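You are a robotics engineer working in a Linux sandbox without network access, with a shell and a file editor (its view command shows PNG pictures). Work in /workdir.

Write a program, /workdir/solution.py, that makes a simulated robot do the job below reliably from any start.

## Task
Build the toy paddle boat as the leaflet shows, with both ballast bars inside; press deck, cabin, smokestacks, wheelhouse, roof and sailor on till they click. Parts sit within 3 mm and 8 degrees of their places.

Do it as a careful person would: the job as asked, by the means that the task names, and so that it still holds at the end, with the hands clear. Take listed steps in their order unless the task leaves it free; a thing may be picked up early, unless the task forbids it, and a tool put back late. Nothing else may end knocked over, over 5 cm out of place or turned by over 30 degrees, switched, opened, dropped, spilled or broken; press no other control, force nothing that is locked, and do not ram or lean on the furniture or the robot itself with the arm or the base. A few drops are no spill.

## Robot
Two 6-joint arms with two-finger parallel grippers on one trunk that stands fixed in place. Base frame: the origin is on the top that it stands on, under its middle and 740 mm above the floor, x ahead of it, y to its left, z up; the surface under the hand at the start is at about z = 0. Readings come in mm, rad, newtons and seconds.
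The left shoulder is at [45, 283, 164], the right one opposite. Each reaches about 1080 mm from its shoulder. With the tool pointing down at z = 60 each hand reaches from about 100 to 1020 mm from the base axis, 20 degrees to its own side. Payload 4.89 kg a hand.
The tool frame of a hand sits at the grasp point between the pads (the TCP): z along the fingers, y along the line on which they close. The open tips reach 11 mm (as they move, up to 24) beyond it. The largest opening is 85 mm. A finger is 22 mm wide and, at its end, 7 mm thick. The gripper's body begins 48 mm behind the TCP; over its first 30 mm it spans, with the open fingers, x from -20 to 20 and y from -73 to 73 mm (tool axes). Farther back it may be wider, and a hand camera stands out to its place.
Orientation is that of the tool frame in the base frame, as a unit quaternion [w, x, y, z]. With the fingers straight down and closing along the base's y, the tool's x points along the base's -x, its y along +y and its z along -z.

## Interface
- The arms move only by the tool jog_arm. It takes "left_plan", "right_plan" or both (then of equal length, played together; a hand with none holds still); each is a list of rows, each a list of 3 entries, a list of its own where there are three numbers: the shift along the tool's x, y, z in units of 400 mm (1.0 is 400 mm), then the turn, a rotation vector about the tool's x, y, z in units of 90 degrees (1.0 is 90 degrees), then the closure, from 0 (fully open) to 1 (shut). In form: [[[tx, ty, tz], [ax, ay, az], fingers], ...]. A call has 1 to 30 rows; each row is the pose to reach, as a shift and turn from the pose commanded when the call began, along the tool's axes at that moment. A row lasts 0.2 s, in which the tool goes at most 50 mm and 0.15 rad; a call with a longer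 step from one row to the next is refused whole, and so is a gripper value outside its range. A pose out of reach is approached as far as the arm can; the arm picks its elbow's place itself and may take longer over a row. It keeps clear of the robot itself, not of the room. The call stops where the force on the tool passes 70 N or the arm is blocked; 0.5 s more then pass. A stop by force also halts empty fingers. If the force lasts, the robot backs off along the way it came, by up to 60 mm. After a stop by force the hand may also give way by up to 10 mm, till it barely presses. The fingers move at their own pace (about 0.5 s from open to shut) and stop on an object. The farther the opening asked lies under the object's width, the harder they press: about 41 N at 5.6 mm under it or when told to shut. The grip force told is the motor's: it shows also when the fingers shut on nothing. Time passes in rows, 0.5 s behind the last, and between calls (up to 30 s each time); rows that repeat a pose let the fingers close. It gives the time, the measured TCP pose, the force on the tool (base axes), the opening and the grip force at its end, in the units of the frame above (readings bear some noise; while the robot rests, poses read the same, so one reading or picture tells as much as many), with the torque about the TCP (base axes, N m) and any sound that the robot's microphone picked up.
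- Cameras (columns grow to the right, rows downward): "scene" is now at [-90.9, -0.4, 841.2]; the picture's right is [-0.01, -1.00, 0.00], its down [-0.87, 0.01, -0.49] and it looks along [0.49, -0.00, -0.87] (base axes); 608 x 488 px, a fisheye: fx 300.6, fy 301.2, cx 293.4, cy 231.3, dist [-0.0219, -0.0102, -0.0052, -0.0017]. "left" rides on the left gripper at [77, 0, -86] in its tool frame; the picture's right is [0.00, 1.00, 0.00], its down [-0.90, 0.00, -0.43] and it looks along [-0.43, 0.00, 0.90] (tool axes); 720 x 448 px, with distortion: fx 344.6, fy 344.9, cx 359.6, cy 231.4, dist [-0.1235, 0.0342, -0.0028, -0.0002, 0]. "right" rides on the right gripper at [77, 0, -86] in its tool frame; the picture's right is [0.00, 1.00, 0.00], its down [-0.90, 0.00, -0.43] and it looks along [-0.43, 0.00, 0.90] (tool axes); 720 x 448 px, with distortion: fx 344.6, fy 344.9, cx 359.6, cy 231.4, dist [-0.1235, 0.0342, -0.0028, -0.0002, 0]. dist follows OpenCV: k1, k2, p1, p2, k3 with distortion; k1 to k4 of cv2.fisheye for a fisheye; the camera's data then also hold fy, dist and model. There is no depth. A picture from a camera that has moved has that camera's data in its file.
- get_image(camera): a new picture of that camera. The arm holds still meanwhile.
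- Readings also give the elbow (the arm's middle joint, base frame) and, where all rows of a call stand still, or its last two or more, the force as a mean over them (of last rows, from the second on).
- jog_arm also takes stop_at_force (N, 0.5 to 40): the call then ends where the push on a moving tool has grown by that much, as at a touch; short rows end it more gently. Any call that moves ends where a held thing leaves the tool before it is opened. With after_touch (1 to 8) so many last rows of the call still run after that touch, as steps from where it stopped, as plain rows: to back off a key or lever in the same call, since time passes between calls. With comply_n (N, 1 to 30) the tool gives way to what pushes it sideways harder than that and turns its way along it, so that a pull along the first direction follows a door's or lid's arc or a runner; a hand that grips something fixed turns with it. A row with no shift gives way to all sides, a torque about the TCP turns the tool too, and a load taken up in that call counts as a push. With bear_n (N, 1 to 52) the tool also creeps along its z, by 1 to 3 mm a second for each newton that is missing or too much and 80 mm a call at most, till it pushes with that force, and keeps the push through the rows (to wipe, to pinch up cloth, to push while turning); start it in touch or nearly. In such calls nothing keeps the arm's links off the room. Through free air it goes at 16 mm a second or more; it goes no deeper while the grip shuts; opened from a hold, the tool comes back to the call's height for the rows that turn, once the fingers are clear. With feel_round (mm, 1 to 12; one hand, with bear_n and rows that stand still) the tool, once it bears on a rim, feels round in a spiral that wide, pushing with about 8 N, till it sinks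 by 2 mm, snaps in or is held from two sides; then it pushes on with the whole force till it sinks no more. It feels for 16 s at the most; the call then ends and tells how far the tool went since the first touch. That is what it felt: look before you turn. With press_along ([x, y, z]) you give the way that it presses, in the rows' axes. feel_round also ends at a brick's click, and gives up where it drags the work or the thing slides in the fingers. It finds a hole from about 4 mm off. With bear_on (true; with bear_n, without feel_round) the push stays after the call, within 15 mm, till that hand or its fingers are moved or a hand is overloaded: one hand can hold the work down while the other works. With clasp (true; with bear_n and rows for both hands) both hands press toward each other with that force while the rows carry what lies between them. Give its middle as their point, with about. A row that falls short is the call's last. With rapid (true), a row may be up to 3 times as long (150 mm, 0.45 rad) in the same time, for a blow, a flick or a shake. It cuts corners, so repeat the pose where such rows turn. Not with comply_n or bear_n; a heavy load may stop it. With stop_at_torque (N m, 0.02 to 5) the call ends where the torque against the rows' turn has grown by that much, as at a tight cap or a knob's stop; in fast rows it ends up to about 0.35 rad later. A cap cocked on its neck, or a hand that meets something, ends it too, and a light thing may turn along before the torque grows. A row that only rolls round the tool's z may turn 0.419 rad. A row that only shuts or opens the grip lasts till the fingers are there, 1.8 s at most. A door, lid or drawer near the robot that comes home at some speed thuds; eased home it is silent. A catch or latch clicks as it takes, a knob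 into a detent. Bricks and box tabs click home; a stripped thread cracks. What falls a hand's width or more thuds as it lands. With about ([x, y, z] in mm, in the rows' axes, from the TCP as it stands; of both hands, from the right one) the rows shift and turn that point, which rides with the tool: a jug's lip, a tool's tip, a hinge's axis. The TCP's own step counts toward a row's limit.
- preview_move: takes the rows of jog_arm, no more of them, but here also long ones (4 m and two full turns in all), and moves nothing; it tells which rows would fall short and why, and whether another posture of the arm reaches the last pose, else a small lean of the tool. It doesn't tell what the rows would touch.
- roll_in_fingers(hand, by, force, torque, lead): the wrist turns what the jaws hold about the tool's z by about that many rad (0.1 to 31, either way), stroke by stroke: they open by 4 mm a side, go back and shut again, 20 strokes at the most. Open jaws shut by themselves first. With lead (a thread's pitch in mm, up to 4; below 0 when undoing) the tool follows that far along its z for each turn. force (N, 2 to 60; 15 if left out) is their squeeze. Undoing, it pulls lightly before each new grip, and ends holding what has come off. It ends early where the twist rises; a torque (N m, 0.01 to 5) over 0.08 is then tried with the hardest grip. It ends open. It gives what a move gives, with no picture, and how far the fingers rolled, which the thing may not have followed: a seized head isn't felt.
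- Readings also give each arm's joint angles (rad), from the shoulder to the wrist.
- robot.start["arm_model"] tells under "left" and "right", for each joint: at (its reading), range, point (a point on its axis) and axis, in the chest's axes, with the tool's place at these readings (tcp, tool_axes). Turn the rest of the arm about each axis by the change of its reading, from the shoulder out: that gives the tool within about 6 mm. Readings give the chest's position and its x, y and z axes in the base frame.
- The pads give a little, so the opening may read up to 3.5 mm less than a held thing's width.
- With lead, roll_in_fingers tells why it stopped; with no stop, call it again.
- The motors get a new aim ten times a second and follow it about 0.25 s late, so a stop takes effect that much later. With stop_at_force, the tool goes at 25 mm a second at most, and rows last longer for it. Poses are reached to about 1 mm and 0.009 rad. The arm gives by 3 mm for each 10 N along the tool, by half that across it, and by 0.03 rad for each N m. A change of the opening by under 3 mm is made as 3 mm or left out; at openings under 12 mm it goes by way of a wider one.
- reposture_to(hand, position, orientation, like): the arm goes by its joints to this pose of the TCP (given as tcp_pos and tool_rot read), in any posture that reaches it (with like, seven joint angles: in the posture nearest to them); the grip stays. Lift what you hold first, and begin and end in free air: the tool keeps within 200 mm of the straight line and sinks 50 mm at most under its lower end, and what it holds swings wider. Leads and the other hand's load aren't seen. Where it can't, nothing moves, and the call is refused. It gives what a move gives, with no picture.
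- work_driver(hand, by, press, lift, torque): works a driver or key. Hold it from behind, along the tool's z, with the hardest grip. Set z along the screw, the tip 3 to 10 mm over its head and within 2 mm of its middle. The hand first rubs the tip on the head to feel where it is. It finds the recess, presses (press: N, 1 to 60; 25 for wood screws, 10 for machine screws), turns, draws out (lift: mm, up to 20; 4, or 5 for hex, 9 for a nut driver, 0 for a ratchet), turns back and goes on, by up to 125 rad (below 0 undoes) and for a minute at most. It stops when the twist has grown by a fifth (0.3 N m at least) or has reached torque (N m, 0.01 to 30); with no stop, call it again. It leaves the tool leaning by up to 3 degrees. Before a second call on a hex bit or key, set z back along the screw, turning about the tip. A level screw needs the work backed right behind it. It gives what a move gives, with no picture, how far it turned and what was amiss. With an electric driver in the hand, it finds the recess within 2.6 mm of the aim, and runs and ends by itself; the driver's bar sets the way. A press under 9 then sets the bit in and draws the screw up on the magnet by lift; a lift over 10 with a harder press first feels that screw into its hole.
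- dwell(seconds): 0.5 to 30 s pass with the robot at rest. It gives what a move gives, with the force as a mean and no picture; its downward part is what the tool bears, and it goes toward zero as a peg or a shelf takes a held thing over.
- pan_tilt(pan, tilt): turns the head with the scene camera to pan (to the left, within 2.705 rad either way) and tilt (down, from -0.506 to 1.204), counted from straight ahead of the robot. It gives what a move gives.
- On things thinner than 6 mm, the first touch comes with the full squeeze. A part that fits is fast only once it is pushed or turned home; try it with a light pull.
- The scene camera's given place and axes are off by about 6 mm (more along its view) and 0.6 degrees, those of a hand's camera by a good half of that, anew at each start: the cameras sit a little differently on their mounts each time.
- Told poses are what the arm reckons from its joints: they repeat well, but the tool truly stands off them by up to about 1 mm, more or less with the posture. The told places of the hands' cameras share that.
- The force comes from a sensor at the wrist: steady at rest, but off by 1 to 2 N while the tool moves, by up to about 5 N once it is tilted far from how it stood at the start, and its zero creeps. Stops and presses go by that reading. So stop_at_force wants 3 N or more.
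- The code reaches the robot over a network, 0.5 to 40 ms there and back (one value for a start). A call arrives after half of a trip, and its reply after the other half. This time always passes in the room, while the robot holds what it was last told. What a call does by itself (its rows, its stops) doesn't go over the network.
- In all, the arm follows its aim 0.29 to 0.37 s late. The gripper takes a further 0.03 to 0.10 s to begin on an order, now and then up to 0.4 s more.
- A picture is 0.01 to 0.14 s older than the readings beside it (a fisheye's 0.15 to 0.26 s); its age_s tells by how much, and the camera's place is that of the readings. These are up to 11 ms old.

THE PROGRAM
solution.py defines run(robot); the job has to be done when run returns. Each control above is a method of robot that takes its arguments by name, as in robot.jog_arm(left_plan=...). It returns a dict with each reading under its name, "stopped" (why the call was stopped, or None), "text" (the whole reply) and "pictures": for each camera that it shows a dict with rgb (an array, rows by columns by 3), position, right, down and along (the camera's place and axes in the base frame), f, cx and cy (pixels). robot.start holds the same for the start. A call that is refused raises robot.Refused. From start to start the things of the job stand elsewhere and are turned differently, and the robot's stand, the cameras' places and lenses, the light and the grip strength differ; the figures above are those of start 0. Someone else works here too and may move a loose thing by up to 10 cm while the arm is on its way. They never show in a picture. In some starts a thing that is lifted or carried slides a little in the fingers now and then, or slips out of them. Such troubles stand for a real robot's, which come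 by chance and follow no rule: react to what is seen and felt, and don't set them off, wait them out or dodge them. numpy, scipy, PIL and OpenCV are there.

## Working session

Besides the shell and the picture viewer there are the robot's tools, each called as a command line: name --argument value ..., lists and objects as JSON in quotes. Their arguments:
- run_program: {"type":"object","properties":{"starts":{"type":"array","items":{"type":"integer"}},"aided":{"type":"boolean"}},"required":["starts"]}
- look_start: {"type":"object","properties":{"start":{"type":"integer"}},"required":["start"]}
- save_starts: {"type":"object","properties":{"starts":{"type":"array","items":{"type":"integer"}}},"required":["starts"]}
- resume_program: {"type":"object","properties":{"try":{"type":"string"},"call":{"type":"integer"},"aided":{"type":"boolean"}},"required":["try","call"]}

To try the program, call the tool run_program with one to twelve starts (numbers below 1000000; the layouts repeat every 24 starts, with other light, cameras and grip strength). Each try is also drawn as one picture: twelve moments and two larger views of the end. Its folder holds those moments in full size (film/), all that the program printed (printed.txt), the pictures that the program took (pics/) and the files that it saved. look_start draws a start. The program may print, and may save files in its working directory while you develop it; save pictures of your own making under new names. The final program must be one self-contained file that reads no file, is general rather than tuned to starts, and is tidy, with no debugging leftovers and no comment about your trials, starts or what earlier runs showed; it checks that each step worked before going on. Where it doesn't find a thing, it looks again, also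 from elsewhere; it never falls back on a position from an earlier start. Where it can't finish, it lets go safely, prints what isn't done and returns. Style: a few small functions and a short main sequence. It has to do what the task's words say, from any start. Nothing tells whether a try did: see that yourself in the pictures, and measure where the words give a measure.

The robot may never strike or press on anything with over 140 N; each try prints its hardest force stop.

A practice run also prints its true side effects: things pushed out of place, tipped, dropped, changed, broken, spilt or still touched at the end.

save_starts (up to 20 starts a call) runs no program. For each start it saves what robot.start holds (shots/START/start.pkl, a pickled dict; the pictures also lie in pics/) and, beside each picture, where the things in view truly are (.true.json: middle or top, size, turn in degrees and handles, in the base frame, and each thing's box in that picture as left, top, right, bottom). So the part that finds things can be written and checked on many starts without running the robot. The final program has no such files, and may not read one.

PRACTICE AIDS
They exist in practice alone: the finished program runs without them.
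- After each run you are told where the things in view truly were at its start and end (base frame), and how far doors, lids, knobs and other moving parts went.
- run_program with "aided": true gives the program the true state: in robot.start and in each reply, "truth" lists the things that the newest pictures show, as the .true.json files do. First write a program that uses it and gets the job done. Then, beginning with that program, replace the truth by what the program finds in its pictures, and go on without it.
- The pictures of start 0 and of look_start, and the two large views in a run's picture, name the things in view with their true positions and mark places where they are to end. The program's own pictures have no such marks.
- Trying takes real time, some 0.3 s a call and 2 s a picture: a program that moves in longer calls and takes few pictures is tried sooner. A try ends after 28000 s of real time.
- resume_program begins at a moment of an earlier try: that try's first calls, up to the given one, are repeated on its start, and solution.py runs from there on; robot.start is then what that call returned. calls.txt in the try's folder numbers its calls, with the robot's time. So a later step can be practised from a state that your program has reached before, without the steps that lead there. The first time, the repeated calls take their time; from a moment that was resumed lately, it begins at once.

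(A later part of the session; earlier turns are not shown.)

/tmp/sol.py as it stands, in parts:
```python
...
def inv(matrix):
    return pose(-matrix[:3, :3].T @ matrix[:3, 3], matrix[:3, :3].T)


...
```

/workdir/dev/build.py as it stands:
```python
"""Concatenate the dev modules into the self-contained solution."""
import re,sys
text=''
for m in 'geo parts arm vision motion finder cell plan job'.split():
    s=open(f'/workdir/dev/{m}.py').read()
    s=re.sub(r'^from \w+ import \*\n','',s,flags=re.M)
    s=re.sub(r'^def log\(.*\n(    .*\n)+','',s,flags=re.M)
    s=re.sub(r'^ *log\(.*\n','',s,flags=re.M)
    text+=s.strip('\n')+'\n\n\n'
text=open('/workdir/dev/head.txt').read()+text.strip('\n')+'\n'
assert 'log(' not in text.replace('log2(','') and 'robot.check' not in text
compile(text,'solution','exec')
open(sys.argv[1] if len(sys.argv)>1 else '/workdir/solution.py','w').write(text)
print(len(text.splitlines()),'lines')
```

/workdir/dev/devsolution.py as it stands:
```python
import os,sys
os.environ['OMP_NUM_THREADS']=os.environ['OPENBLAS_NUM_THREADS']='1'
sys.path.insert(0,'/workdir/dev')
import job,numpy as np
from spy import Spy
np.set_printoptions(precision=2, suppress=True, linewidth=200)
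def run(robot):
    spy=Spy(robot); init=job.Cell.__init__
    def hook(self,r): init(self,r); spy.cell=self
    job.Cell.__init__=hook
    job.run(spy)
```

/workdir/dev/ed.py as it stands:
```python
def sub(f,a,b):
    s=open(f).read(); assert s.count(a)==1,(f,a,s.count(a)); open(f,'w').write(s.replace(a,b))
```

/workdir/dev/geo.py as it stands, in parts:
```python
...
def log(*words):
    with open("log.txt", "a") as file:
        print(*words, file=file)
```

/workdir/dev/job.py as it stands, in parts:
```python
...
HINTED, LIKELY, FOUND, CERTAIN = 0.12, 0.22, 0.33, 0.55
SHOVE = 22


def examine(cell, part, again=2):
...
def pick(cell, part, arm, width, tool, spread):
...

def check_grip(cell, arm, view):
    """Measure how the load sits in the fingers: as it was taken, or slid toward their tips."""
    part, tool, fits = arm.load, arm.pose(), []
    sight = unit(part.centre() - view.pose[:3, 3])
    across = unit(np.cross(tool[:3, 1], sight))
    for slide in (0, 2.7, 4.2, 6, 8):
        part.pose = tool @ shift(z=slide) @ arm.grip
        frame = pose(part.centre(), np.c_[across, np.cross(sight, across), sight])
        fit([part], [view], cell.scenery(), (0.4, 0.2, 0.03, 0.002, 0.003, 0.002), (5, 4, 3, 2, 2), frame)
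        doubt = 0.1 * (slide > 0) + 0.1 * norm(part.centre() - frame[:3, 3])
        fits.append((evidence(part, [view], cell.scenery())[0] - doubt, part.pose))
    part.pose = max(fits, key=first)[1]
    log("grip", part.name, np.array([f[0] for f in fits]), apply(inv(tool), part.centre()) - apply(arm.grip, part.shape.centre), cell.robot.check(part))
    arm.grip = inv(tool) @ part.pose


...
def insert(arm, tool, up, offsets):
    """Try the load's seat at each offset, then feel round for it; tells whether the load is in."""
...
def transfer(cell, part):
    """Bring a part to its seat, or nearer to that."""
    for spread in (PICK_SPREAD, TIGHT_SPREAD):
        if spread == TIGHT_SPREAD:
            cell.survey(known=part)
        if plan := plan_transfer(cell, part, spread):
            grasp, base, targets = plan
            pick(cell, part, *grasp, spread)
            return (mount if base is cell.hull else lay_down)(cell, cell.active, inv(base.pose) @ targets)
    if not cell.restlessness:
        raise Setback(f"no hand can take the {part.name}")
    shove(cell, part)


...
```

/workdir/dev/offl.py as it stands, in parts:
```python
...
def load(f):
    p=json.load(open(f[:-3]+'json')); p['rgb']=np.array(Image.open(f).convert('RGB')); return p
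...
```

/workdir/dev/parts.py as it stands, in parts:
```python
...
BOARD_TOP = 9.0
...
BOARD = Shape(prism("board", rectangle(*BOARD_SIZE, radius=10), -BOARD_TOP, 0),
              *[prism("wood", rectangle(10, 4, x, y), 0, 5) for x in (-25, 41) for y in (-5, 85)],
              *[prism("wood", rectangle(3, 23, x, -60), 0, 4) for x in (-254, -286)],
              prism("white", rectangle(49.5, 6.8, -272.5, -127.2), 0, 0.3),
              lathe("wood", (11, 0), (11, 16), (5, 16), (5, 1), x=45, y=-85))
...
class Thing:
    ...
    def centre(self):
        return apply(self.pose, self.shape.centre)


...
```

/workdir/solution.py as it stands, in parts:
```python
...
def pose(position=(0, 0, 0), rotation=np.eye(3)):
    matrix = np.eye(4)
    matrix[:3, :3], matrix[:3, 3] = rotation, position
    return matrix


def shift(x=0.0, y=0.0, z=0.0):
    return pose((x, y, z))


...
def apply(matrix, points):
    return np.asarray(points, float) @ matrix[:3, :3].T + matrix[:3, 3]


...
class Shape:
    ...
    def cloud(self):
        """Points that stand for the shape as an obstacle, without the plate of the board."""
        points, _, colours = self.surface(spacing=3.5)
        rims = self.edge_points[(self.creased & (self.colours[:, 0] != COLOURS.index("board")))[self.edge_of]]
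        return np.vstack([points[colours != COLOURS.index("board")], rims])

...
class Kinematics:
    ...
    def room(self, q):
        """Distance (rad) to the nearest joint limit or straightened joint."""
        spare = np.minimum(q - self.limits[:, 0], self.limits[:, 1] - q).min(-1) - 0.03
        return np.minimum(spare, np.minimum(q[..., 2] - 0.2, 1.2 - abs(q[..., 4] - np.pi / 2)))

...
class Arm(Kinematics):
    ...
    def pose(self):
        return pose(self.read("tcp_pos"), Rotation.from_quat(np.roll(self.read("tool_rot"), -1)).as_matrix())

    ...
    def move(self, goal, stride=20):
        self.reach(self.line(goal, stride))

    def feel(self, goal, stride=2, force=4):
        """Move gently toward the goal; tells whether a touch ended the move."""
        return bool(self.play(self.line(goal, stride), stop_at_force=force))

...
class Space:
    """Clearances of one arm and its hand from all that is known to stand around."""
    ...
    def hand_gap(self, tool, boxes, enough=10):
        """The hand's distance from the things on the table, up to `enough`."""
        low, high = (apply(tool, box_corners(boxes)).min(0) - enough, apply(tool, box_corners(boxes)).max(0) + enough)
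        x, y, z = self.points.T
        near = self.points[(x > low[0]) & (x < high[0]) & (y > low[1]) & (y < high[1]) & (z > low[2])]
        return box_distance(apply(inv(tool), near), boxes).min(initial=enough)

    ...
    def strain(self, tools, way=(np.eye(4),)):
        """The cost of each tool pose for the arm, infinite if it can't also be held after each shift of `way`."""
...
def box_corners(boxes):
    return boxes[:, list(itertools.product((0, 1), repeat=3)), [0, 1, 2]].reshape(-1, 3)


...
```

run_program --starts '[127,132,133,134,135,136,137,138,139,140,141,142]'

```text
start 127: the program ran to its end; ended at 1198 s after 541 calls; force stops 0; side effects: none; picture: runs/038_start127/film.png
truly, at the start (base frame, mm): steel ballast bar middle [339.0, -63.0, 16.0], turned 61.0 degrees; steel ballast bar middle [406.0, -64.0, 16.0], turned -38.0 degrees; paddle wheel middle [198.0, -241.0, 28.0], turned 45.0 degrees; toy life ring middle [283.0, -132.0, 14.0], turned 178.0 degrees; boat mast middle [438.0, -35.0, 42.0], turned 45.0 degrees; boat deck middle [132.0, -102.0, 22.0], turned 45.0 degrees; boat cabin middle [607.0, 80.0, 27.0], turned -21.0 degrees; boat smokestack middle [521.0, 40.0, 17.0], turned 37.0 degrees; boat smokestack middle [577.0, 158.0, 17.0], turned 120.0 degrees; boat wheelhouse middle [564.0, -1.0, 22.0], turned -74.0 degrees; wheelhouse roof middle [643.0, 277.0, 5.0], turned 58.0 degrees; toy sailor middle [480.0, -52.0, 18.0], turned 91.0 degrees; paddle boat leaflet middle [213.0, 253.0, 133.0], turned 50.0 degrees; paddle boat hull middle [333.0, 36.0, 25.0], turned 45.0 degrees; paddle boat work board middle [346.0, -7.0, 13.0], turned 45.0 degrees
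truly, at the end (base frame, mm): steel ballast bar middle [357.0, 61.0, 20.0], turned 45.0 degrees; paddle wheel middle [265.0, -33.0, 33.0], turned 45.0 degrees; boat mast middle [392.0, 96.0, 78.0], turned 56.0 degrees; boat deck middle [351.0, 54.0, 49.0], turned 45.0 degrees; boat cabin middle [332.0, 35.0, 63.0], turned 45.0 degrees; boat smokestack middle [308.0, 27.0, 93.0], turned 100.0 degrees; boat smokestack middle [325.0, 11.0, 93.0], turned -41.0 degrees; boat wheelhouse middle [345.0, 48.0, 89.0], turned -134.0 degrees; wheelhouse roof middle [345.0, 48.0, 103.0], turned 45.0 degrees; toy sailor middle [296.0, -2.0, 64.0], turned 151.0 degrees
Setback: the ballast bar slipped out of the fingers.
Setback: the sailor slipped out of the fingers.

start 132: the program ran to its end; ended at 1247 s after 553 calls; force stops 0; side effects: none; picture: runs/038_start132/film.png
truly, at the start (base frame, mm): steel ballast bar middle [223.0, -175.0, 16.0], turned -173.0 degrees; steel ballast bar middle [163.0, -120.0, 16.0], turned 93.0 degrees; paddle wheel middle [127.0, -241.0, 28.0], turned 45.0 degrees; toy life ring middle [324.0, -61.0, 14.0], turned 63.0 degrees; boat mast middle [368.0, -35.0, 42.0], turned 45.0 degrees; boat deck middle [61.0, -102.0, 22.0], turned 45.0 degrees; boat cabin middle [500.0, 161.0, 27.0], turned -90.0 degrees; boat smokestack middle [337.0, 24.0, 17.0], turned 129.0 degrees; boat smokestack middle [333.0, 288.0, 8.0], turned 11.0 degrees; boat wheelhouse middle [444.0, 113.0, 25.0], turned 138.0 degrees; wheelhouse roof middle [584.0, 234.0, 5.0], turned 118.0 degrees; toy sailor middle [462.0, -41.0, 8.0], turned -61.0 degrees; paddle boat leaflet middle [151.0, 244.0, 133.0], turned 52.0 degrees; paddle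 boat hull middle [263.0, 36.0, 25.0], turned 45.0 degrees; paddle boat work board middle [276.0, -7.0, 13.0], turned 45.0 degrees
truly, at the end (base frame, mm): steel ballast bar middle [245.0, 19.0, 20.0], turned -135.0 degrees; steel ballast bar middle [288.0, 61.0, 20.0], turned 45.0 degrees; paddle wheel middle [193.0, -32.0, 33.0], turned 46.0 degrees; toy life ring middle [301.0, 75.0, 50.0], turned 83.0 degrees; boat mast middle [323.0, 97.0, 78.0], turned 64.0 degrees; boat deck middle [281.0, 55.0, 49.0], turned 45.0 degrees; boat cabin middle [262.0, 36.0, 63.0], turned 45.0 degrees; boat smokestack middle [238.0, 28.0, 93.0], turned -116.0 degrees; boat smokestack middle [254.0, 12.0, 93.0], turned -59.0 degrees; boat wheelhouse middle [275.0, 49.0, 89.0], turned 135.0 degrees; wheelhouse roof middle [275.0, 49.0, 103.0], turned 45.0 degrees; toy sailor middle [226.0, 0.0, 64.0], turned -142.0 degrees

start 133: the program ran to its end; ended at 1245 s after 570 calls; force stops 0; side effects: none; picture: runs/038_start133/film.png
truly, at the start (base frame, mm): steel ballast bar middle [255.0, -169.0, 16.0], turned -150.0 degrees; steel ballast bar middle [397.0, 1.0, 16.0], turned 71.0 degrees; paddle wheel middle [198.0, -241.0, 28.0], turned 45.0 degrees; toy life ring middle [313.0, -139.0, 14.0], turned 60.0 degrees; boat mast middle [438.0, -35.0, 42.0], turned 45.0 degrees; boat deck middle [132.0, -102.0, 22.0], turned 45.0 degrees; boat cabin middle [508.0, 235.0, 27.0], turned 31.0 degrees; boat smokestack middle [444.0, 41.0, 17.0], turned -58.0 degrees; boat smokestack middle [475.0, 287.0, 17.0], turned 7.0 degrees; boat wheelhouse middle [566.0, 44.0, 25.0], turned -90.0 degrees; wheelhouse roof middle [588.0, 214.0, 14.0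], turned -100.0 degrees; toy sailor middle [481.0, 81.0, 18.0], turned -93.0 degrees; paddle boat hull middle [333.0, 36.0, 25.0], turned 45.0 degrees; paddle boat leaflet middle [206.0, 259.0, 133.0], turned 44.0 degrees; paddle boat work board middle [346.0, -7.0, 13.0], turned 45.0 degrees
truly, at the end (base frame, mm): steel ballast bar middle [316.0, 21.0, 20.0], turned -135.0 degrees; steel ballast bar middle [357.0, 63.0, 20.0], turned 45.0 degrees; paddle wheel middle [265.0, -30.0, 33.0], turned 45.0 degrees; boat mast middle [394.0, 98.0, 78.0], turned 56.0 degrees; boat deck middle [352.0, 56.0, 49.0], turned 45.0 degrees; boat cabin middle [333.0, 37.0, 63.0], turned 45.0 degrees; boat smokestack middle [325.0, 13.0, 93.0], turned 132.0 degrees; boat smokestack middle [309.0, 30.0, 93.0], turned 157.0 degrees; boat wheelhouse middle [346.0, 51.0, 89.0], turned -135.0 degrees; wheelhouse roof middle [346.0, 51.0, 103.0], turned -45.0 degrees; toy sailor middle [297.0, 1.0, 64.0], turned -139.0 degrees
Setback: the wheelhouse has been moved.
Setback: the life ring slipped out of the fingers.

start 134: the program ran to its end; ended at 1197 s after 536 calls; force stops 0; side effects: none; picture: runs/038_start134/film.png
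truly, at the start (base frame, mm): steel ballast bar middle [683.0, -269.0, 16.0], turned -17.0 degrees; steel ballast bar middle [591.0, -245.0, 16.0], turned -148.0 degrees; paddle wheel middle [660.0, -380.0, 28.0], turned 90.0 degrees; toy life ring middle [658.0, -155.0, 14.0], turned 137.0 degrees; boat mast middle [685.0, -65.0, 42.0], turned 90.0 degrees; boat deck middle [515.0, -329.0, 22.0], turned 90.0 degrees; boat cabin middle [550.0, 258.0, 23.0], turned -48.0 degrees; boat smokestack middle [748.0, -104.0, 15.0], turned 59.0 degrees; boat smokestack middle [725.0, 104.0, 17.0], turned 120.0 degrees; boat wheelhouse middle [710.0, -208.0, 25.0], turned -77.0 degrees; wheelhouse roof middle [696.0, 278.0, 5.0], turned -76.0 degrees; toy sailor middle [629.0, 18.0, 18.0], turned 123.0 degrees; paddle boat leaflet middle [286.0, -118.0, 133.0], turned 84.0 degrees; paddle boat hull middle [560.0, -89.0, 25.0], turned 90.0 degrees; paddle boat work board middle [600.0, -110.0, 13.0], turned 90.0 degrees
truly, at the end (base frame, mm): paddle wheel middle [560.0, -189.0, 33.0], turned 90.0 degrees; toy life ring middle [561.0, -37.0, 50.0], turned 145.0 degrees; boat mast middle [561.0, -8.0, 78.0], turned 83.0 degrees; boat deck middle [561.0, -67.0, 49.0], turned 90.0 degrees; boat cabin middle [561.0, -94.0, 63.0], turned 90.0 degrees; boat smokestack middle [572.0, -116.0, 93.0], turned -27.0 degrees; boat smokestack middle [549.0, -116.0, 93.0], turned -162.0 degrees; boat wheelhouse middle [561.0, -75.0, 89.0], turned -90.0 degrees; wheelhouse roof middle [561.0, -75.0, 103.0], turned -90.0 degrees; toy sailor middle [561.0, -145.0, 64.0], turned 137.0 degrees

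start 135: the program ran to its end; ended at 1300 s after 586 calls; force stops 0; side effects: none; picture: runs/038_start135/film.png
truly, at the start (base frame, mm): steel ballast bar middle [579.0, -301.0, 16.0], turned -79.0 degrees; steel ballast bar middle [685.0, -210.0, 16.0], turned 90.0 degrees; paddle wheel middle [660.0, -380.0, 28.0], turned 90.0 degrees; toy life ring middle [595.0, -230.0, 14.0], turned 172.0 degrees; boat mast middle [685.0, -65.0, 42.0], turned 90.0 degrees; boat deck middle [515.0, -329.0, 22.0], turned 90.0 degrees; boat cabin middle [511.0, 224.0, 27.0], turned -47.0 degrees; boat smokestack middle [560.0, 55.0, 17.0], turned -148.0 degrees; boat smokestack middle [642.0, 213.0, 17.0], turned 130.0 degrees; boat wheelhouse middle [691.0, 16.0, 25.0], turned 68.0 degrees; wheelhouse roof middle [711.0, 155.0, 14.0], turned -49.0 degrees; toy sailor middle [736.0, -50.0, 18.0], turned -39.0 degrees; paddle boat hull middle [560.0, -89.0, 25.0], turned 90.0 degrees; paddle boat work board middle [600.0, -110.0, 13.0], turned 90.0 degrees
truly, at the end (base frame, mm): paddle wheel middle [560.0, -189.0, 33.0], turned 89.0 degrees; toy life ring middle [561.0, -37.0, 50.0], turned 143.0 degrees; boat mast middle [561.0, -7.0, 78.0], turned 98.0 degrees; boat deck middle [561.0, -66.0, 49.0], turned 90.0 degrees; boat cabin middle [561.0, -93.0, 63.0], turned 90.0 degrees; boat smokestack middle [572.0, -115.0, 93.0], turned 26.0 degrees; boat smokestack middle [549.0, -115.0, 93.0], turned -147.0 degrees; boat wheelhouse middle [561.0, -74.0, 89.0], turned 0.0 degrees; wheelhouse roof middle [561.0, -74.0, 103.0], turned -90.0 degrees; toy sailor middle [561.0, -144.0, 64.0], turned -26.0 degrees
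Setback: the sailor slipped out of the fingers.

start 136: the program ran to its end; ended at 1961 s after 873 calls; force stops 0; side effects: pb sailor on the floor; picture: runs/038_start136/film.png
truly, at the start (base frame, mm): steel ballast bar middle [235.0, -118.0, 16.0], turned -50.0 degrees; steel ballast bar middle [272.0, -156.0, 16.0], turned -176.0 degrees; paddle wheel middle [198.0, -241.0, 28.0], turned 45.0 degrees; toy life ring middle [364.0, -117.0, 14.0], turned -35.0 degrees; boat mast middle [438.0, -35.0, 42.0], turned 45.0 degrees; boat deck middle [132.0, -102.0, 22.0], turned 45.0 degrees; boat cabin middle [576.0, 180.0, 27.0], turned 63.0 degrees; boat smokestack middle [462.0, -8.0, 17.0], turned -121.0 degrees; boat smokestack middle [659.0, 116.0, 17.0], turned -173.0 degrees; boat wheelhouse middle [518.0, 95.0, 25.0], turned 75.0 degrees; wheelhouse roof middle [597.0, 54.0, 14.0], turned 19.0 degrees; toy sailor middle [473.0, -152.0, 9.0], turned -66.0 degrees; paddle boat leaflet middle [228.0, 249.0, 133.0], turned 45.0 degrees; paddle boat hull middle [333.0, 36.0, 25.0], turned 45.0 degrees; paddle boat work board middle [346.0, -7.0, 13.0], turned 45.0 degrees
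truly, at the end (base frame, mm): paddle wheel middle [264.0, -33.0, 33.0], turned 46.0 degrees; toy life ring middle [371.0, 75.0, 50.0], turned -53.0 degrees; boat mast middle [439.0, -35.0, 42.0], turned 45.0 degrees; boat deck middle [350.0, 54.0, 49.0], turned 45.0 degrees; boat cabin middle [331.0, 35.0, 63.0], turned 45.0 degrees; boat smokestack middle [324.0, 11.0, 93.0], turned -56.0 degrees; boat smokestack middle [308.0, 27.0, 93.0], turned 79.0 degrees; boat wheelhouse middle [345.0, 48.0, 89.0], turned 45.0 degrees; wheelhouse roof middle [345.0, 48.0, 103.0], turned 45.0 degrees
Setback: the ballast bar slipped out of the fingers.
Setback: the ballast bar slipped out of the fingers.
Setback: the paddle wheel slipped out of the fingers.
Setback: the sailor slipped out of the fingers.
Setback: the sailor is not to be found.
Setback: the right arm fell short: out of reach.
Setback: the sailor is not to be found.
Setback: no arm can take the picture.
Setback: the left arm has no clear way.
Setback: the sailor is not to be found.
Setback: the sailor is not to be found.
Setback: the sailor is not to be found.
Setback: the right arm has no clear way.
Setback: the sailor is not to be found.
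Setback: the left arm has no clear way.
Setback: the left arm has no clear way.
Setback: the sailor is not to be found.
Setback: the sailor is not to be found.
Setback: the sailor is not to be found.
Setback: the right arm fell short: out of reach.
Setback: the sailor is not to be found.
Setback: the sailor is not to be found.
Setback: the sailor is not to be found.
Not done: the sailor is not in its place.
Not done: the mast is not in its place.

start 137: the program ran to its end; ended at 1162 s after 521 calls; force stops 0; side effects: none; picture: runs/038_start137/film.png
truly, at the start (base frame, mm): steel ballast bar middle [657.0, -293.0, 16.0], turned -35.0 degrees; steel ballast bar middle [638.0, -86.0, 16.0], turned -13.0 degrees; paddle wheel middle [660.0, -380.0, 28.0], turned 90.0 degrees; toy life ring middle [635.0, -199.0, 14.0], turned -10.0 degrees; boat mast middle [685.0, -65.0, 42.0], turned 90.0 degrees; boat deck middle [515.0, -329.0, 22.0], turned 90.0 degrees; boat cabin middle [616.0, 233.0, 26.0], turned -164.0 degrees; boat smokestack middle [659.0, 50.0, 17.0], turned -91.0 degrees; boat smokestack middle [574.0, 140.0, 17.0], turned -178.0 degrees; boat wheelhouse middle [595.0, 90.0, 25.0], turned 90.0 degrees; wheelhouse roof middle [533.0, 248.0, 10.0], turned -66.0 degrees; toy sailor middle [708.0, -128.0, 17.0], turned -151.0 degrees; paddle boat hull middle [560.0, -89.0, 25.0], turned 90.0 degrees; paddle boat work board middle [600.0, -110.0, 13.0], turned 90.0 degrees; paddle boat leaflet middle [283.0, -90.0, 133.0], turned 85.0 degrees
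truly, at the end (base frame, mm): paddle wheel middle [561.0, -188.0, 33.0], turned 90.0 degrees; toy life ring middle [560.0, -36.0, 50.0], turned -8.0 degrees; boat mast middle [561.0, -7.0, 78.0], turned 103.0 degrees; boat deck middle [561.0, -65.0, 49.0], turned 90.0 degrees; boat cabin middle [561.0, -92.0, 63.0], turned 90.0 degrees; boat smokestack middle [572.0, -114.0, 93.0], turned 57.0 degrees; boat smokestack middle [549.0, -114.0, 93.0], turned -124.0 degrees; boat wheelhouse middle [561.0, -73.0, 89.0], turned 89.0 degrees; wheelhouse roof middle [561.0, -73.0, 103.0], turned -90.0 degrees; toy sailor middle [561.0, -143.0, 64.0], turned -155.0 degrees

start 138: the program ran to its end; ended at 1167 s after 525 calls; force stops 0; side effects: none; picture: runs/038_start138/film.png
truly, at the start (base frame, mm): steel ballast bar middle [645.0, -257.0, 16.0], turned 104.0 degrees; steel ballast bar middle [660.0, -145.0, 16.0], turned -20.0 degrees; paddle wheel middle [660.0, -380.0, 28.0], turned 90.0 degrees; toy life ring middle [598.0, -246.0, 14.0], turned 53.0 degrees; boat mast middle [685.0, -65.0, 42.0], turned 90.0 degrees; boat deck middle [515.0, -329.0, 22.0], turned 90.0 degrees; boat cabin middle [736.0, 228.0, 25.0], turned -178.0 degrees; boat smokestack middle [630.0, 37.0, 17.0], turned -9.0 degrees; boat smokestack middle [536.0, 185.0, 17.0], turned -109.0 degrees; boat wheelhouse middle [752.0, 17.0, 21.0], turned -116.0 degrees; wheelhouse roof middle [686.0, 101.0, 14.0], turned 103.0 degrees; toy sailor middle [785.0, -166.0, 9.0], turned 179.0 degrees; paddle boat leaflet middle [304.0, -124.0, 133.0], turned 94.0 degrees; paddle boat hull middle [560.0, -89.0, 25.0], turned 90.0 degrees; paddle boat work board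 middle [600.0, -110.0, 13.0], turned 90.0 degrees
truly, at the end (base frame, mm): paddle wheel middle [561.0, -191.0, 33.0], turned 90.0 degrees; toy life ring middle [560.0, -39.0, 50.0], turned 57.0 degrees; boat deck middle [561.0, -68.0, 49.0], turned 90.0 degrees; boat cabin middle [561.0, -95.0, 63.0], turned 90.0 degrees; boat smokestack middle [572.0, -117.0, 93.0], turned 65.0 degrees; boat smokestack middle [549.0, -117.0, 93.0], turned -146.0 degrees; boat wheelhouse middle [561.0, -76.0, 89.0], turned -90.0 degrees; wheelhouse roof middle [561.0, -76.0, 103.0], turned 90.0 degrees; toy sailor middle [561.0, -146.0, 64.0], turned -33.0 degrees

start 139: the program ran to its end; ended at 1328 s after 567 calls; force stops 0; side effects: none; picture: runs/038_start139/film.png
truly, at the start (base frame, mm): steel ballast bar middle [680.0, -189.0, 16.0], turned 117.0 degrees; steel ballast bar middle [658.0, -251.0, 16.0], turned -13.0 degrees; paddle wheel middle [660.0, -380.0, 28.0], turned 90.0 degrees; toy life ring middle [632.0, -104.0, 14.0], turned -164.0 degrees; boat mast middle [685.0, -65.0, 42.0], turned 90.0 degrees; boat deck middle [515.0, -329.0, 22.0], turned 90.0 degrees; boat cabin middle [515.0, 203.0, 27.0], turned -56.0 degrees; boat smokestack middle [678.0, 36.0, 17.0], turned -63.0 degrees; boat smokestack middle [692.0, 192.0, 17.0], turned -143.0 degrees; boat wheelhouse middle [569.0, 72.0, 25.0], turned 16.0 degrees; wheelhouse roof middle [681.0, 243.0, 10.0], turned -20.0 degrees; toy sailor middle [634.0, -59.0, 18.0], turned 170.0 degrees; paddle boat hull middle [560.0, -89.0, 25.0], turned 90.0 degrees; paddle boat work board middle [600.0, -110.0, 13.0], turned 90.0 degrees; paddle boat leaflet middle [282.0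, -119.0, 133.0], turned 85.0 degrees
truly, at the end (base frame, mm): paddle wheel middle [561.0, -190.0, 33.0], turned 90.0 degrees; toy life ring middle [560.0, -37.0, 50.0], turned -104.0 degrees; boat mast middle [560.0, -8.0, 78.0], turned 98.0 degrees; boat deck middle [560.0, -66.0, 49.0], turned 90.0 degrees; boat cabin middle [560.0, -93.0, 63.0], turned 90.0 degrees; boat smokestack middle [549.0, -115.0, 93.0], turned 117.0 degrees; boat smokestack middle [572.0, -115.0, 93.0], turned 26.0 degrees; boat wheelhouse middle [560.0, -74.0, 89.0], turned 0.0 degrees; wheelhouse roof middle [560.0, -74.0, 103.0], turned -1.0 degrees; toy sailor middle [561.0, -144.0, 64.0], turned -89.0 degrees

start 140: the program ran to its end; ended at 1131 s after 513 calls; force stops 0; side effects: none; picture: runs/038_start140/film.png
truly, at the start (base frame, mm): steel ballast bar middle [249.0, -102.0, 16.0], turned 24.0 degrees; steel ballast bar middle [382.0, -10.0, 16.0], turned 56.0 degrees; paddle wheel middle [198.0, -241.0, 28.0], turned 45.0 degrees; toy life ring middle [373.0, -100.0, 14.0], turned 111.0 degrees; boat mast middle [438.0, -35.0, 42.0], turned 45.0 degrees; boat deck middle [99.0, -156.0, 22.0], turned 45.0 degrees; boat cabin middle [459.0, 262.0, 27.0], turned 24.0 degrees; boat smokestack middle [508.0, 54.0, 17.0], turned -11.0 degrees; boat smokestack middle [644.0, 70.0, 13.0], turned -39.0 degrees; boat wheelhouse middle [488.0, -94.0, 20.0], turned -38.0 degrees; wheelhouse roof middle [629.0, 198.0, 12.0], turned 157.0 degrees; toy sailor middle [446.0, 17.0, 18.0], turned -4.0 degrees; paddle boat leaflet middle [192.0, 244.0, 133.0], turned 44.0 degrees; paddle boat hull middle [333.0, 36.0, 25.0], turned 45.0 degrees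; paddle boat work board middle [346.0, -7.0, 13.0], turned 45.0 degrees
truly, at the end (base frame, mm): steel ballast bar middle [312.0, 14.0, 20.0], turned 46.0 degrees; steel ballast bar middle [354.0, 57.0, 20.0], turned 45.0 degrees; paddle wheel middle [262.0, -38.0, 33.0], turned 45.0 degrees; toy life ring middle [368.0, 71.0, 50.0], turned 154.0 degrees; boat mast middle [389.0, 92.0, 78.0], turned 55.0 degrees; boat deck middle [348.0, 50.0, 49.0], turned 45.0 degrees; boat cabin middle [329.0, 31.0, 63.0], turned 45.0 degrees; boat smokestack middle [305.0, 24.0, 93.0], turned 140.0 degrees; boat smokestack middle [322.0, 8.0, 93.0], turned 59.0 degrees; boat wheelhouse middle [342.0, 45.0, 89.0], turned 45.0 degrees; wheelhouse roof middle [342.0, 45.0, 103.0], turned 135.0 degrees; toy sailor middle [293.0, -5.0, 64.0], turned -162.0 degrees
Setback: the wheelhouse has been moved.

start 141: the program ran to its end; ended at 1277 s after 573 calls; force stops 0; side effects: none; picture: runs/038_start141/film.png
truly, at the start (base frame, mm): steel ballast bar middle [246.0, -116.0, 16.0], turned -85.0 degrees; steel ballast bar middle [325.0, -102.0, 16.0], turned 28.0 degrees; paddle wheel middle [198.0, -241.0, 28.0], turned 45.0 degrees; toy life ring middle [272.0, -167.0, 14.0], turned -175.0 degrees; boat mast middle [438.0, -35.0, 42.0], turned 45.0 degrees; boat deck middle [132.0, -102.0, 22.0], turned 45.0 degrees; boat cabin middle [445.0, 251.0, 27.0], turned 118.0 degrees; boat smokestack middle [402.0, -96.0, 17.0], turned 15.0 degrees; boat smokestack middle [615.0, 140.0, 17.0], turned -166.0 degrees; boat wheelhouse middle [436.0, 33.0, 25.0], turned -27.0 degrees; wheelhouse roof middle [586.0, 226.0, 14.0], turned 61.0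 degrees; toy sailor middle [559.0, 35.0, 18.0], turned 92.0 degrees; paddle boat hull middle [333.0, 36.0, 25.0], turned 45.0 degrees; paddle boat work board middle [346.0, -7.0, 13.0], turned 45.0 degrees; paddle boat leaflet middle [178.0, 236.0, 133.0], turned 39.0 degrees
truly, at the end (base frame, mm): steel ballast bar middle [358.0, 61.0, 20.0], turned -135.0 degrees; steel ballast bar middle [315.0, 18.0, 20.0], turned 45.0 degrees; paddle wheel middle [264.0, -33.0, 33.0], turned 46.0 degrees; boat mast middle [392.0, 96.0, 78.0], turned 62.0 degrees; boat deck middle [350.0, 54.0, 49.0], turned 45.0 degrees; boat cabin middle [332.0, 35.0, 63.0], turned 46.0 degrees; boat smokestack middle [324.0, 11.0, 93.0], turned 173.0 degrees; boat smokestack middle [308.0, 28.0, 93.0], turned 102.0 degrees; boat wheelhouse middle [345.0, 49.0, 89.0], turned -45.0 degrees; wheelhouse roof middle [345.0, 49.0, 103.0], turned 45.0 degrees; toy sailor middle [296.0, -1.0, 64.0], turned -160.0 degrees
Setback: the fingers did not get the ballast bar.
Setback: the smokestack slipped out of the fingers.

start 142: the program ran to its end; ended at 1217 s after 535 calls; force stops 0; side effects: none; picture: runs/038_start142/film.png
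truly, at the start (base frame, mm): steel ballast bar middle [381.0, -18.0, 16.0], turned 162.0 degrees; steel ballast bar middle [400.0, -78.0, 16.0], turned -151.0 degrees; paddle wheel middle [523.0, -156.0, 28.0], turned 135.0 degrees; toy life ring middle [340.0, 46.0, 14.0], turned 87.0 degrees; boat mast middle [318.0, 85.0, 42.0], turned 135.0 degrees; boat deck middle [385.0, -222.0, 22.0], turned 135.0 degrees; boat cabin middle [21.0, 158.0, 27.0], turned -34.0 degrees; boat smokestack middle [278.0, 228.0, 12.0], turned 92.0 degrees; boat smokestack middle [85.0, 103.0, 17.0], turned 38.0 degrees; boat wheelhouse middle [358.0, 136.0, 22.0], turned 86.0 degrees; wheelhouse roof middle [139.0, 215.0, 14.0], turned -124.0 degrees; toy sailor middle [264.0, 65.0, 18.0], turned 100.0 degrees; paddle boat work board middle [290.0, -7.0, 13.0], turned 135.0 degrees; paddle boat hull middle [246.0, -20.0, 25.0], turned 135.0 degrees; paddle boat leaflet middle [160.0, -244.0, 133.0], turned 134.0 degrees
truly, at the end (base frame, mm): paddle wheel middle [321.0, -94.0, 33.0], turned 134.0 degrees; toy life ring middle [214.0, 13.0, 50.0], turned -81.0 degrees; boat mast middle [191.0, 35.0, 78.0], turned 102.0 degrees; boat deck middle [234.0, -7.0, 49.0], turned 135.0 degrees; boat cabin middle [253.0, -26.0, 63.0], turned 135.0 degrees; boat smokestack middle [260.0, -50.0, 93.0], turned -55.0 degrees; boat smokestack middle [277.0, -34.0, 93.0], turned 71.0 degrees; boat wheelhouse middle [239.0, -13.0, 89.0], turned 45.0 degrees; wheelhouse roof middle [239.0, -13.0, 103.0], turned -135.0 degrees; toy sailor middle [289.0, -62.0, 64.0], turned -56.0 degrees
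Setback: the fingers met something on their way to the smokestack.
```

```bash
cd /workdir/dev; python - <<'E'
from ed import sub
sub('job.py','''def check_grip(cell, arm, view):''','''def draw_in(cell, arm):
    """Bring a load from near the table's edge in over the board, low down and as far as there is room."""
    space, boxes, reached = Space(cell, arm, without=[arm.load]), arm.boxes(), []
    start = shift(z=max(0, BOARD_TOP + 3 - apply(arm.pose(), box_corners(boxes))[:, 2].min())) @ arm.pose()
    way, least = INLAND - apply(inv(cell.board.pose), arm.load.centre())[1], min(7, space.hand_gap(start, boxes))
    for climb, slant in itertools.product((0, 0.5), (0, 0.5, -0.5, 1, -1)):
        for far in np.arange(0, way, 5):
            tool = pose(cell.board.pose[:3, :3] @ (slant, 1, climb) * far) @ start
            if space.hand_gap(tool, boxes) < least or np.isinf(space.strain(tool[None], way=[shift(z=z) for z in (0, 70)])[0]):
                break
            reached.append((far * (1 - 0.4 * climb), tool))
    gain, tool = max(reached, key=first, default=(0, None))
    log("draw in", round(way), gain, round(least, 1))
    if gain > 15:
        arm.move(start)
        arm.feel(tool, stride=5, force=6)


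def check_grip(cell, arm, view):''')
sub('job.py','''            pick(cell, part, *grasp, spread)
''','''            pick(cell, part, *grasp, spread)
            draw_in(cell, cell.active)
''')
sub('job.py',"SHOVE = 22\n","SHOVE = 22\nINLAND = -75  # across the board from its middle, toward the table's near edge\n")
E
python - <<'E'
import sys; sys.path.insert(0,'/workdir/dev')
from job import *
print(BOARD.cloud.min(0),BOARD.cloud.max(0),len(BOARD.cloud))
E
grep -n "#" ../solution.py | grep -v "# ----" | head; sed -n 55,72p parts.py
```

```text
[-322. -134.    0.] [55.94611388 89.         16.        ] 1033
19:# Lengths are in mm; poses are 4 x 4 matrices.
189:# The boat's x runs to the bow. A part's z runs up from its foot, or along the bar and the wheel's axle.
ROOF = Shape(cap("green", (20, 20, 5), 9.4, (6.9, 6.9), 6))
RING = Shape(lathe("orange", (7.3, 0), (12.6, 0), (14.1, 1.6), (14.7, 4.5), (14.1, 7.4), (12.6, 9),
                   (7.3, 9), (5.8, 7.5), (5.8, 1.5), (7.3, 0.01)))
SAILOR = Shape(lathe("blue", (8.3, 0), (8.3, 18.9), (4.3, 22, "wood"), (6.5, 24.2), (6.5, 31.9, "white"),
                     (7.7, 32), (7.7, 36), (6.2, 37)))
MAST = Shape(lathe("white", (4, 0), (4, 50.9, "green"), (7.4, 51), (7.4, 63), (4.5, 66)))

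BOARD_SIZE = np.array([335.0, 140.0])
BOARD = Shape(prism("board", rectangle(*BOARD_SIZE, radius=10), -BOARD_TOP, 0),
              *[prism("wood", rectangle(10, 4, x, y), 0, 5) for x in (-25, 41) for y in (-5, 85)],
              *[prism("wood", rectangle(3, 23, x, -60), 0, 4) for x in (-254, -286)],
              prism("white", rectangle(49.5, 6.8, -272.5, -127.2), 0, 0.3),
              lathe("wood", (11, 0), (11, 16), (5, 16), (5, 1), x=45, y=-85))
HULL_ON_BOARD = shift(43.3, 40)
LEAFLET = Shape(prism("white", rectangle(210, 152, y=152), -1, 1, at=shift(y=-96) @ turn(X, 59.65)),
                prism("white", rectangle(210, 96.5), 0, 3))
```

```bash
cd /workdir; cp dev/devsolution.py solution.py; cat dev/sum
```

```text
#!/bin/bash
# sum RUN : one line per start
for d in /workdir/runs/$(printf %03d $1)_start*; do s=${d##*start}; echo -n "$s: "; /workdir/dev/lg $1:$s | grep -E "DROP|shoved|tumble|down |^#[0-9]+ felt|SETBACK|pressed.*False|find boat|leant" | sed -E 's/#[0-9]+ //; s/P[0-9]+ //g; s/down \[ ?[-0-9.]+ +[-0-9.]+ +(-?[0-9]+\.?[0-9]?)[0-9]* *\]/\1/; s/felt \[.*\] /FELT:/; s/find boat 0.([0-9]{2}).*/findboat\1/; s/DROP ([a-z ]+) \[.*/DROP:\1/; s/before tumble.*/tumble/; s/SETBACK (the )?(.*)/<\2>/' | tr '\n' ' ' | cut -c1-1100; echo; done
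```

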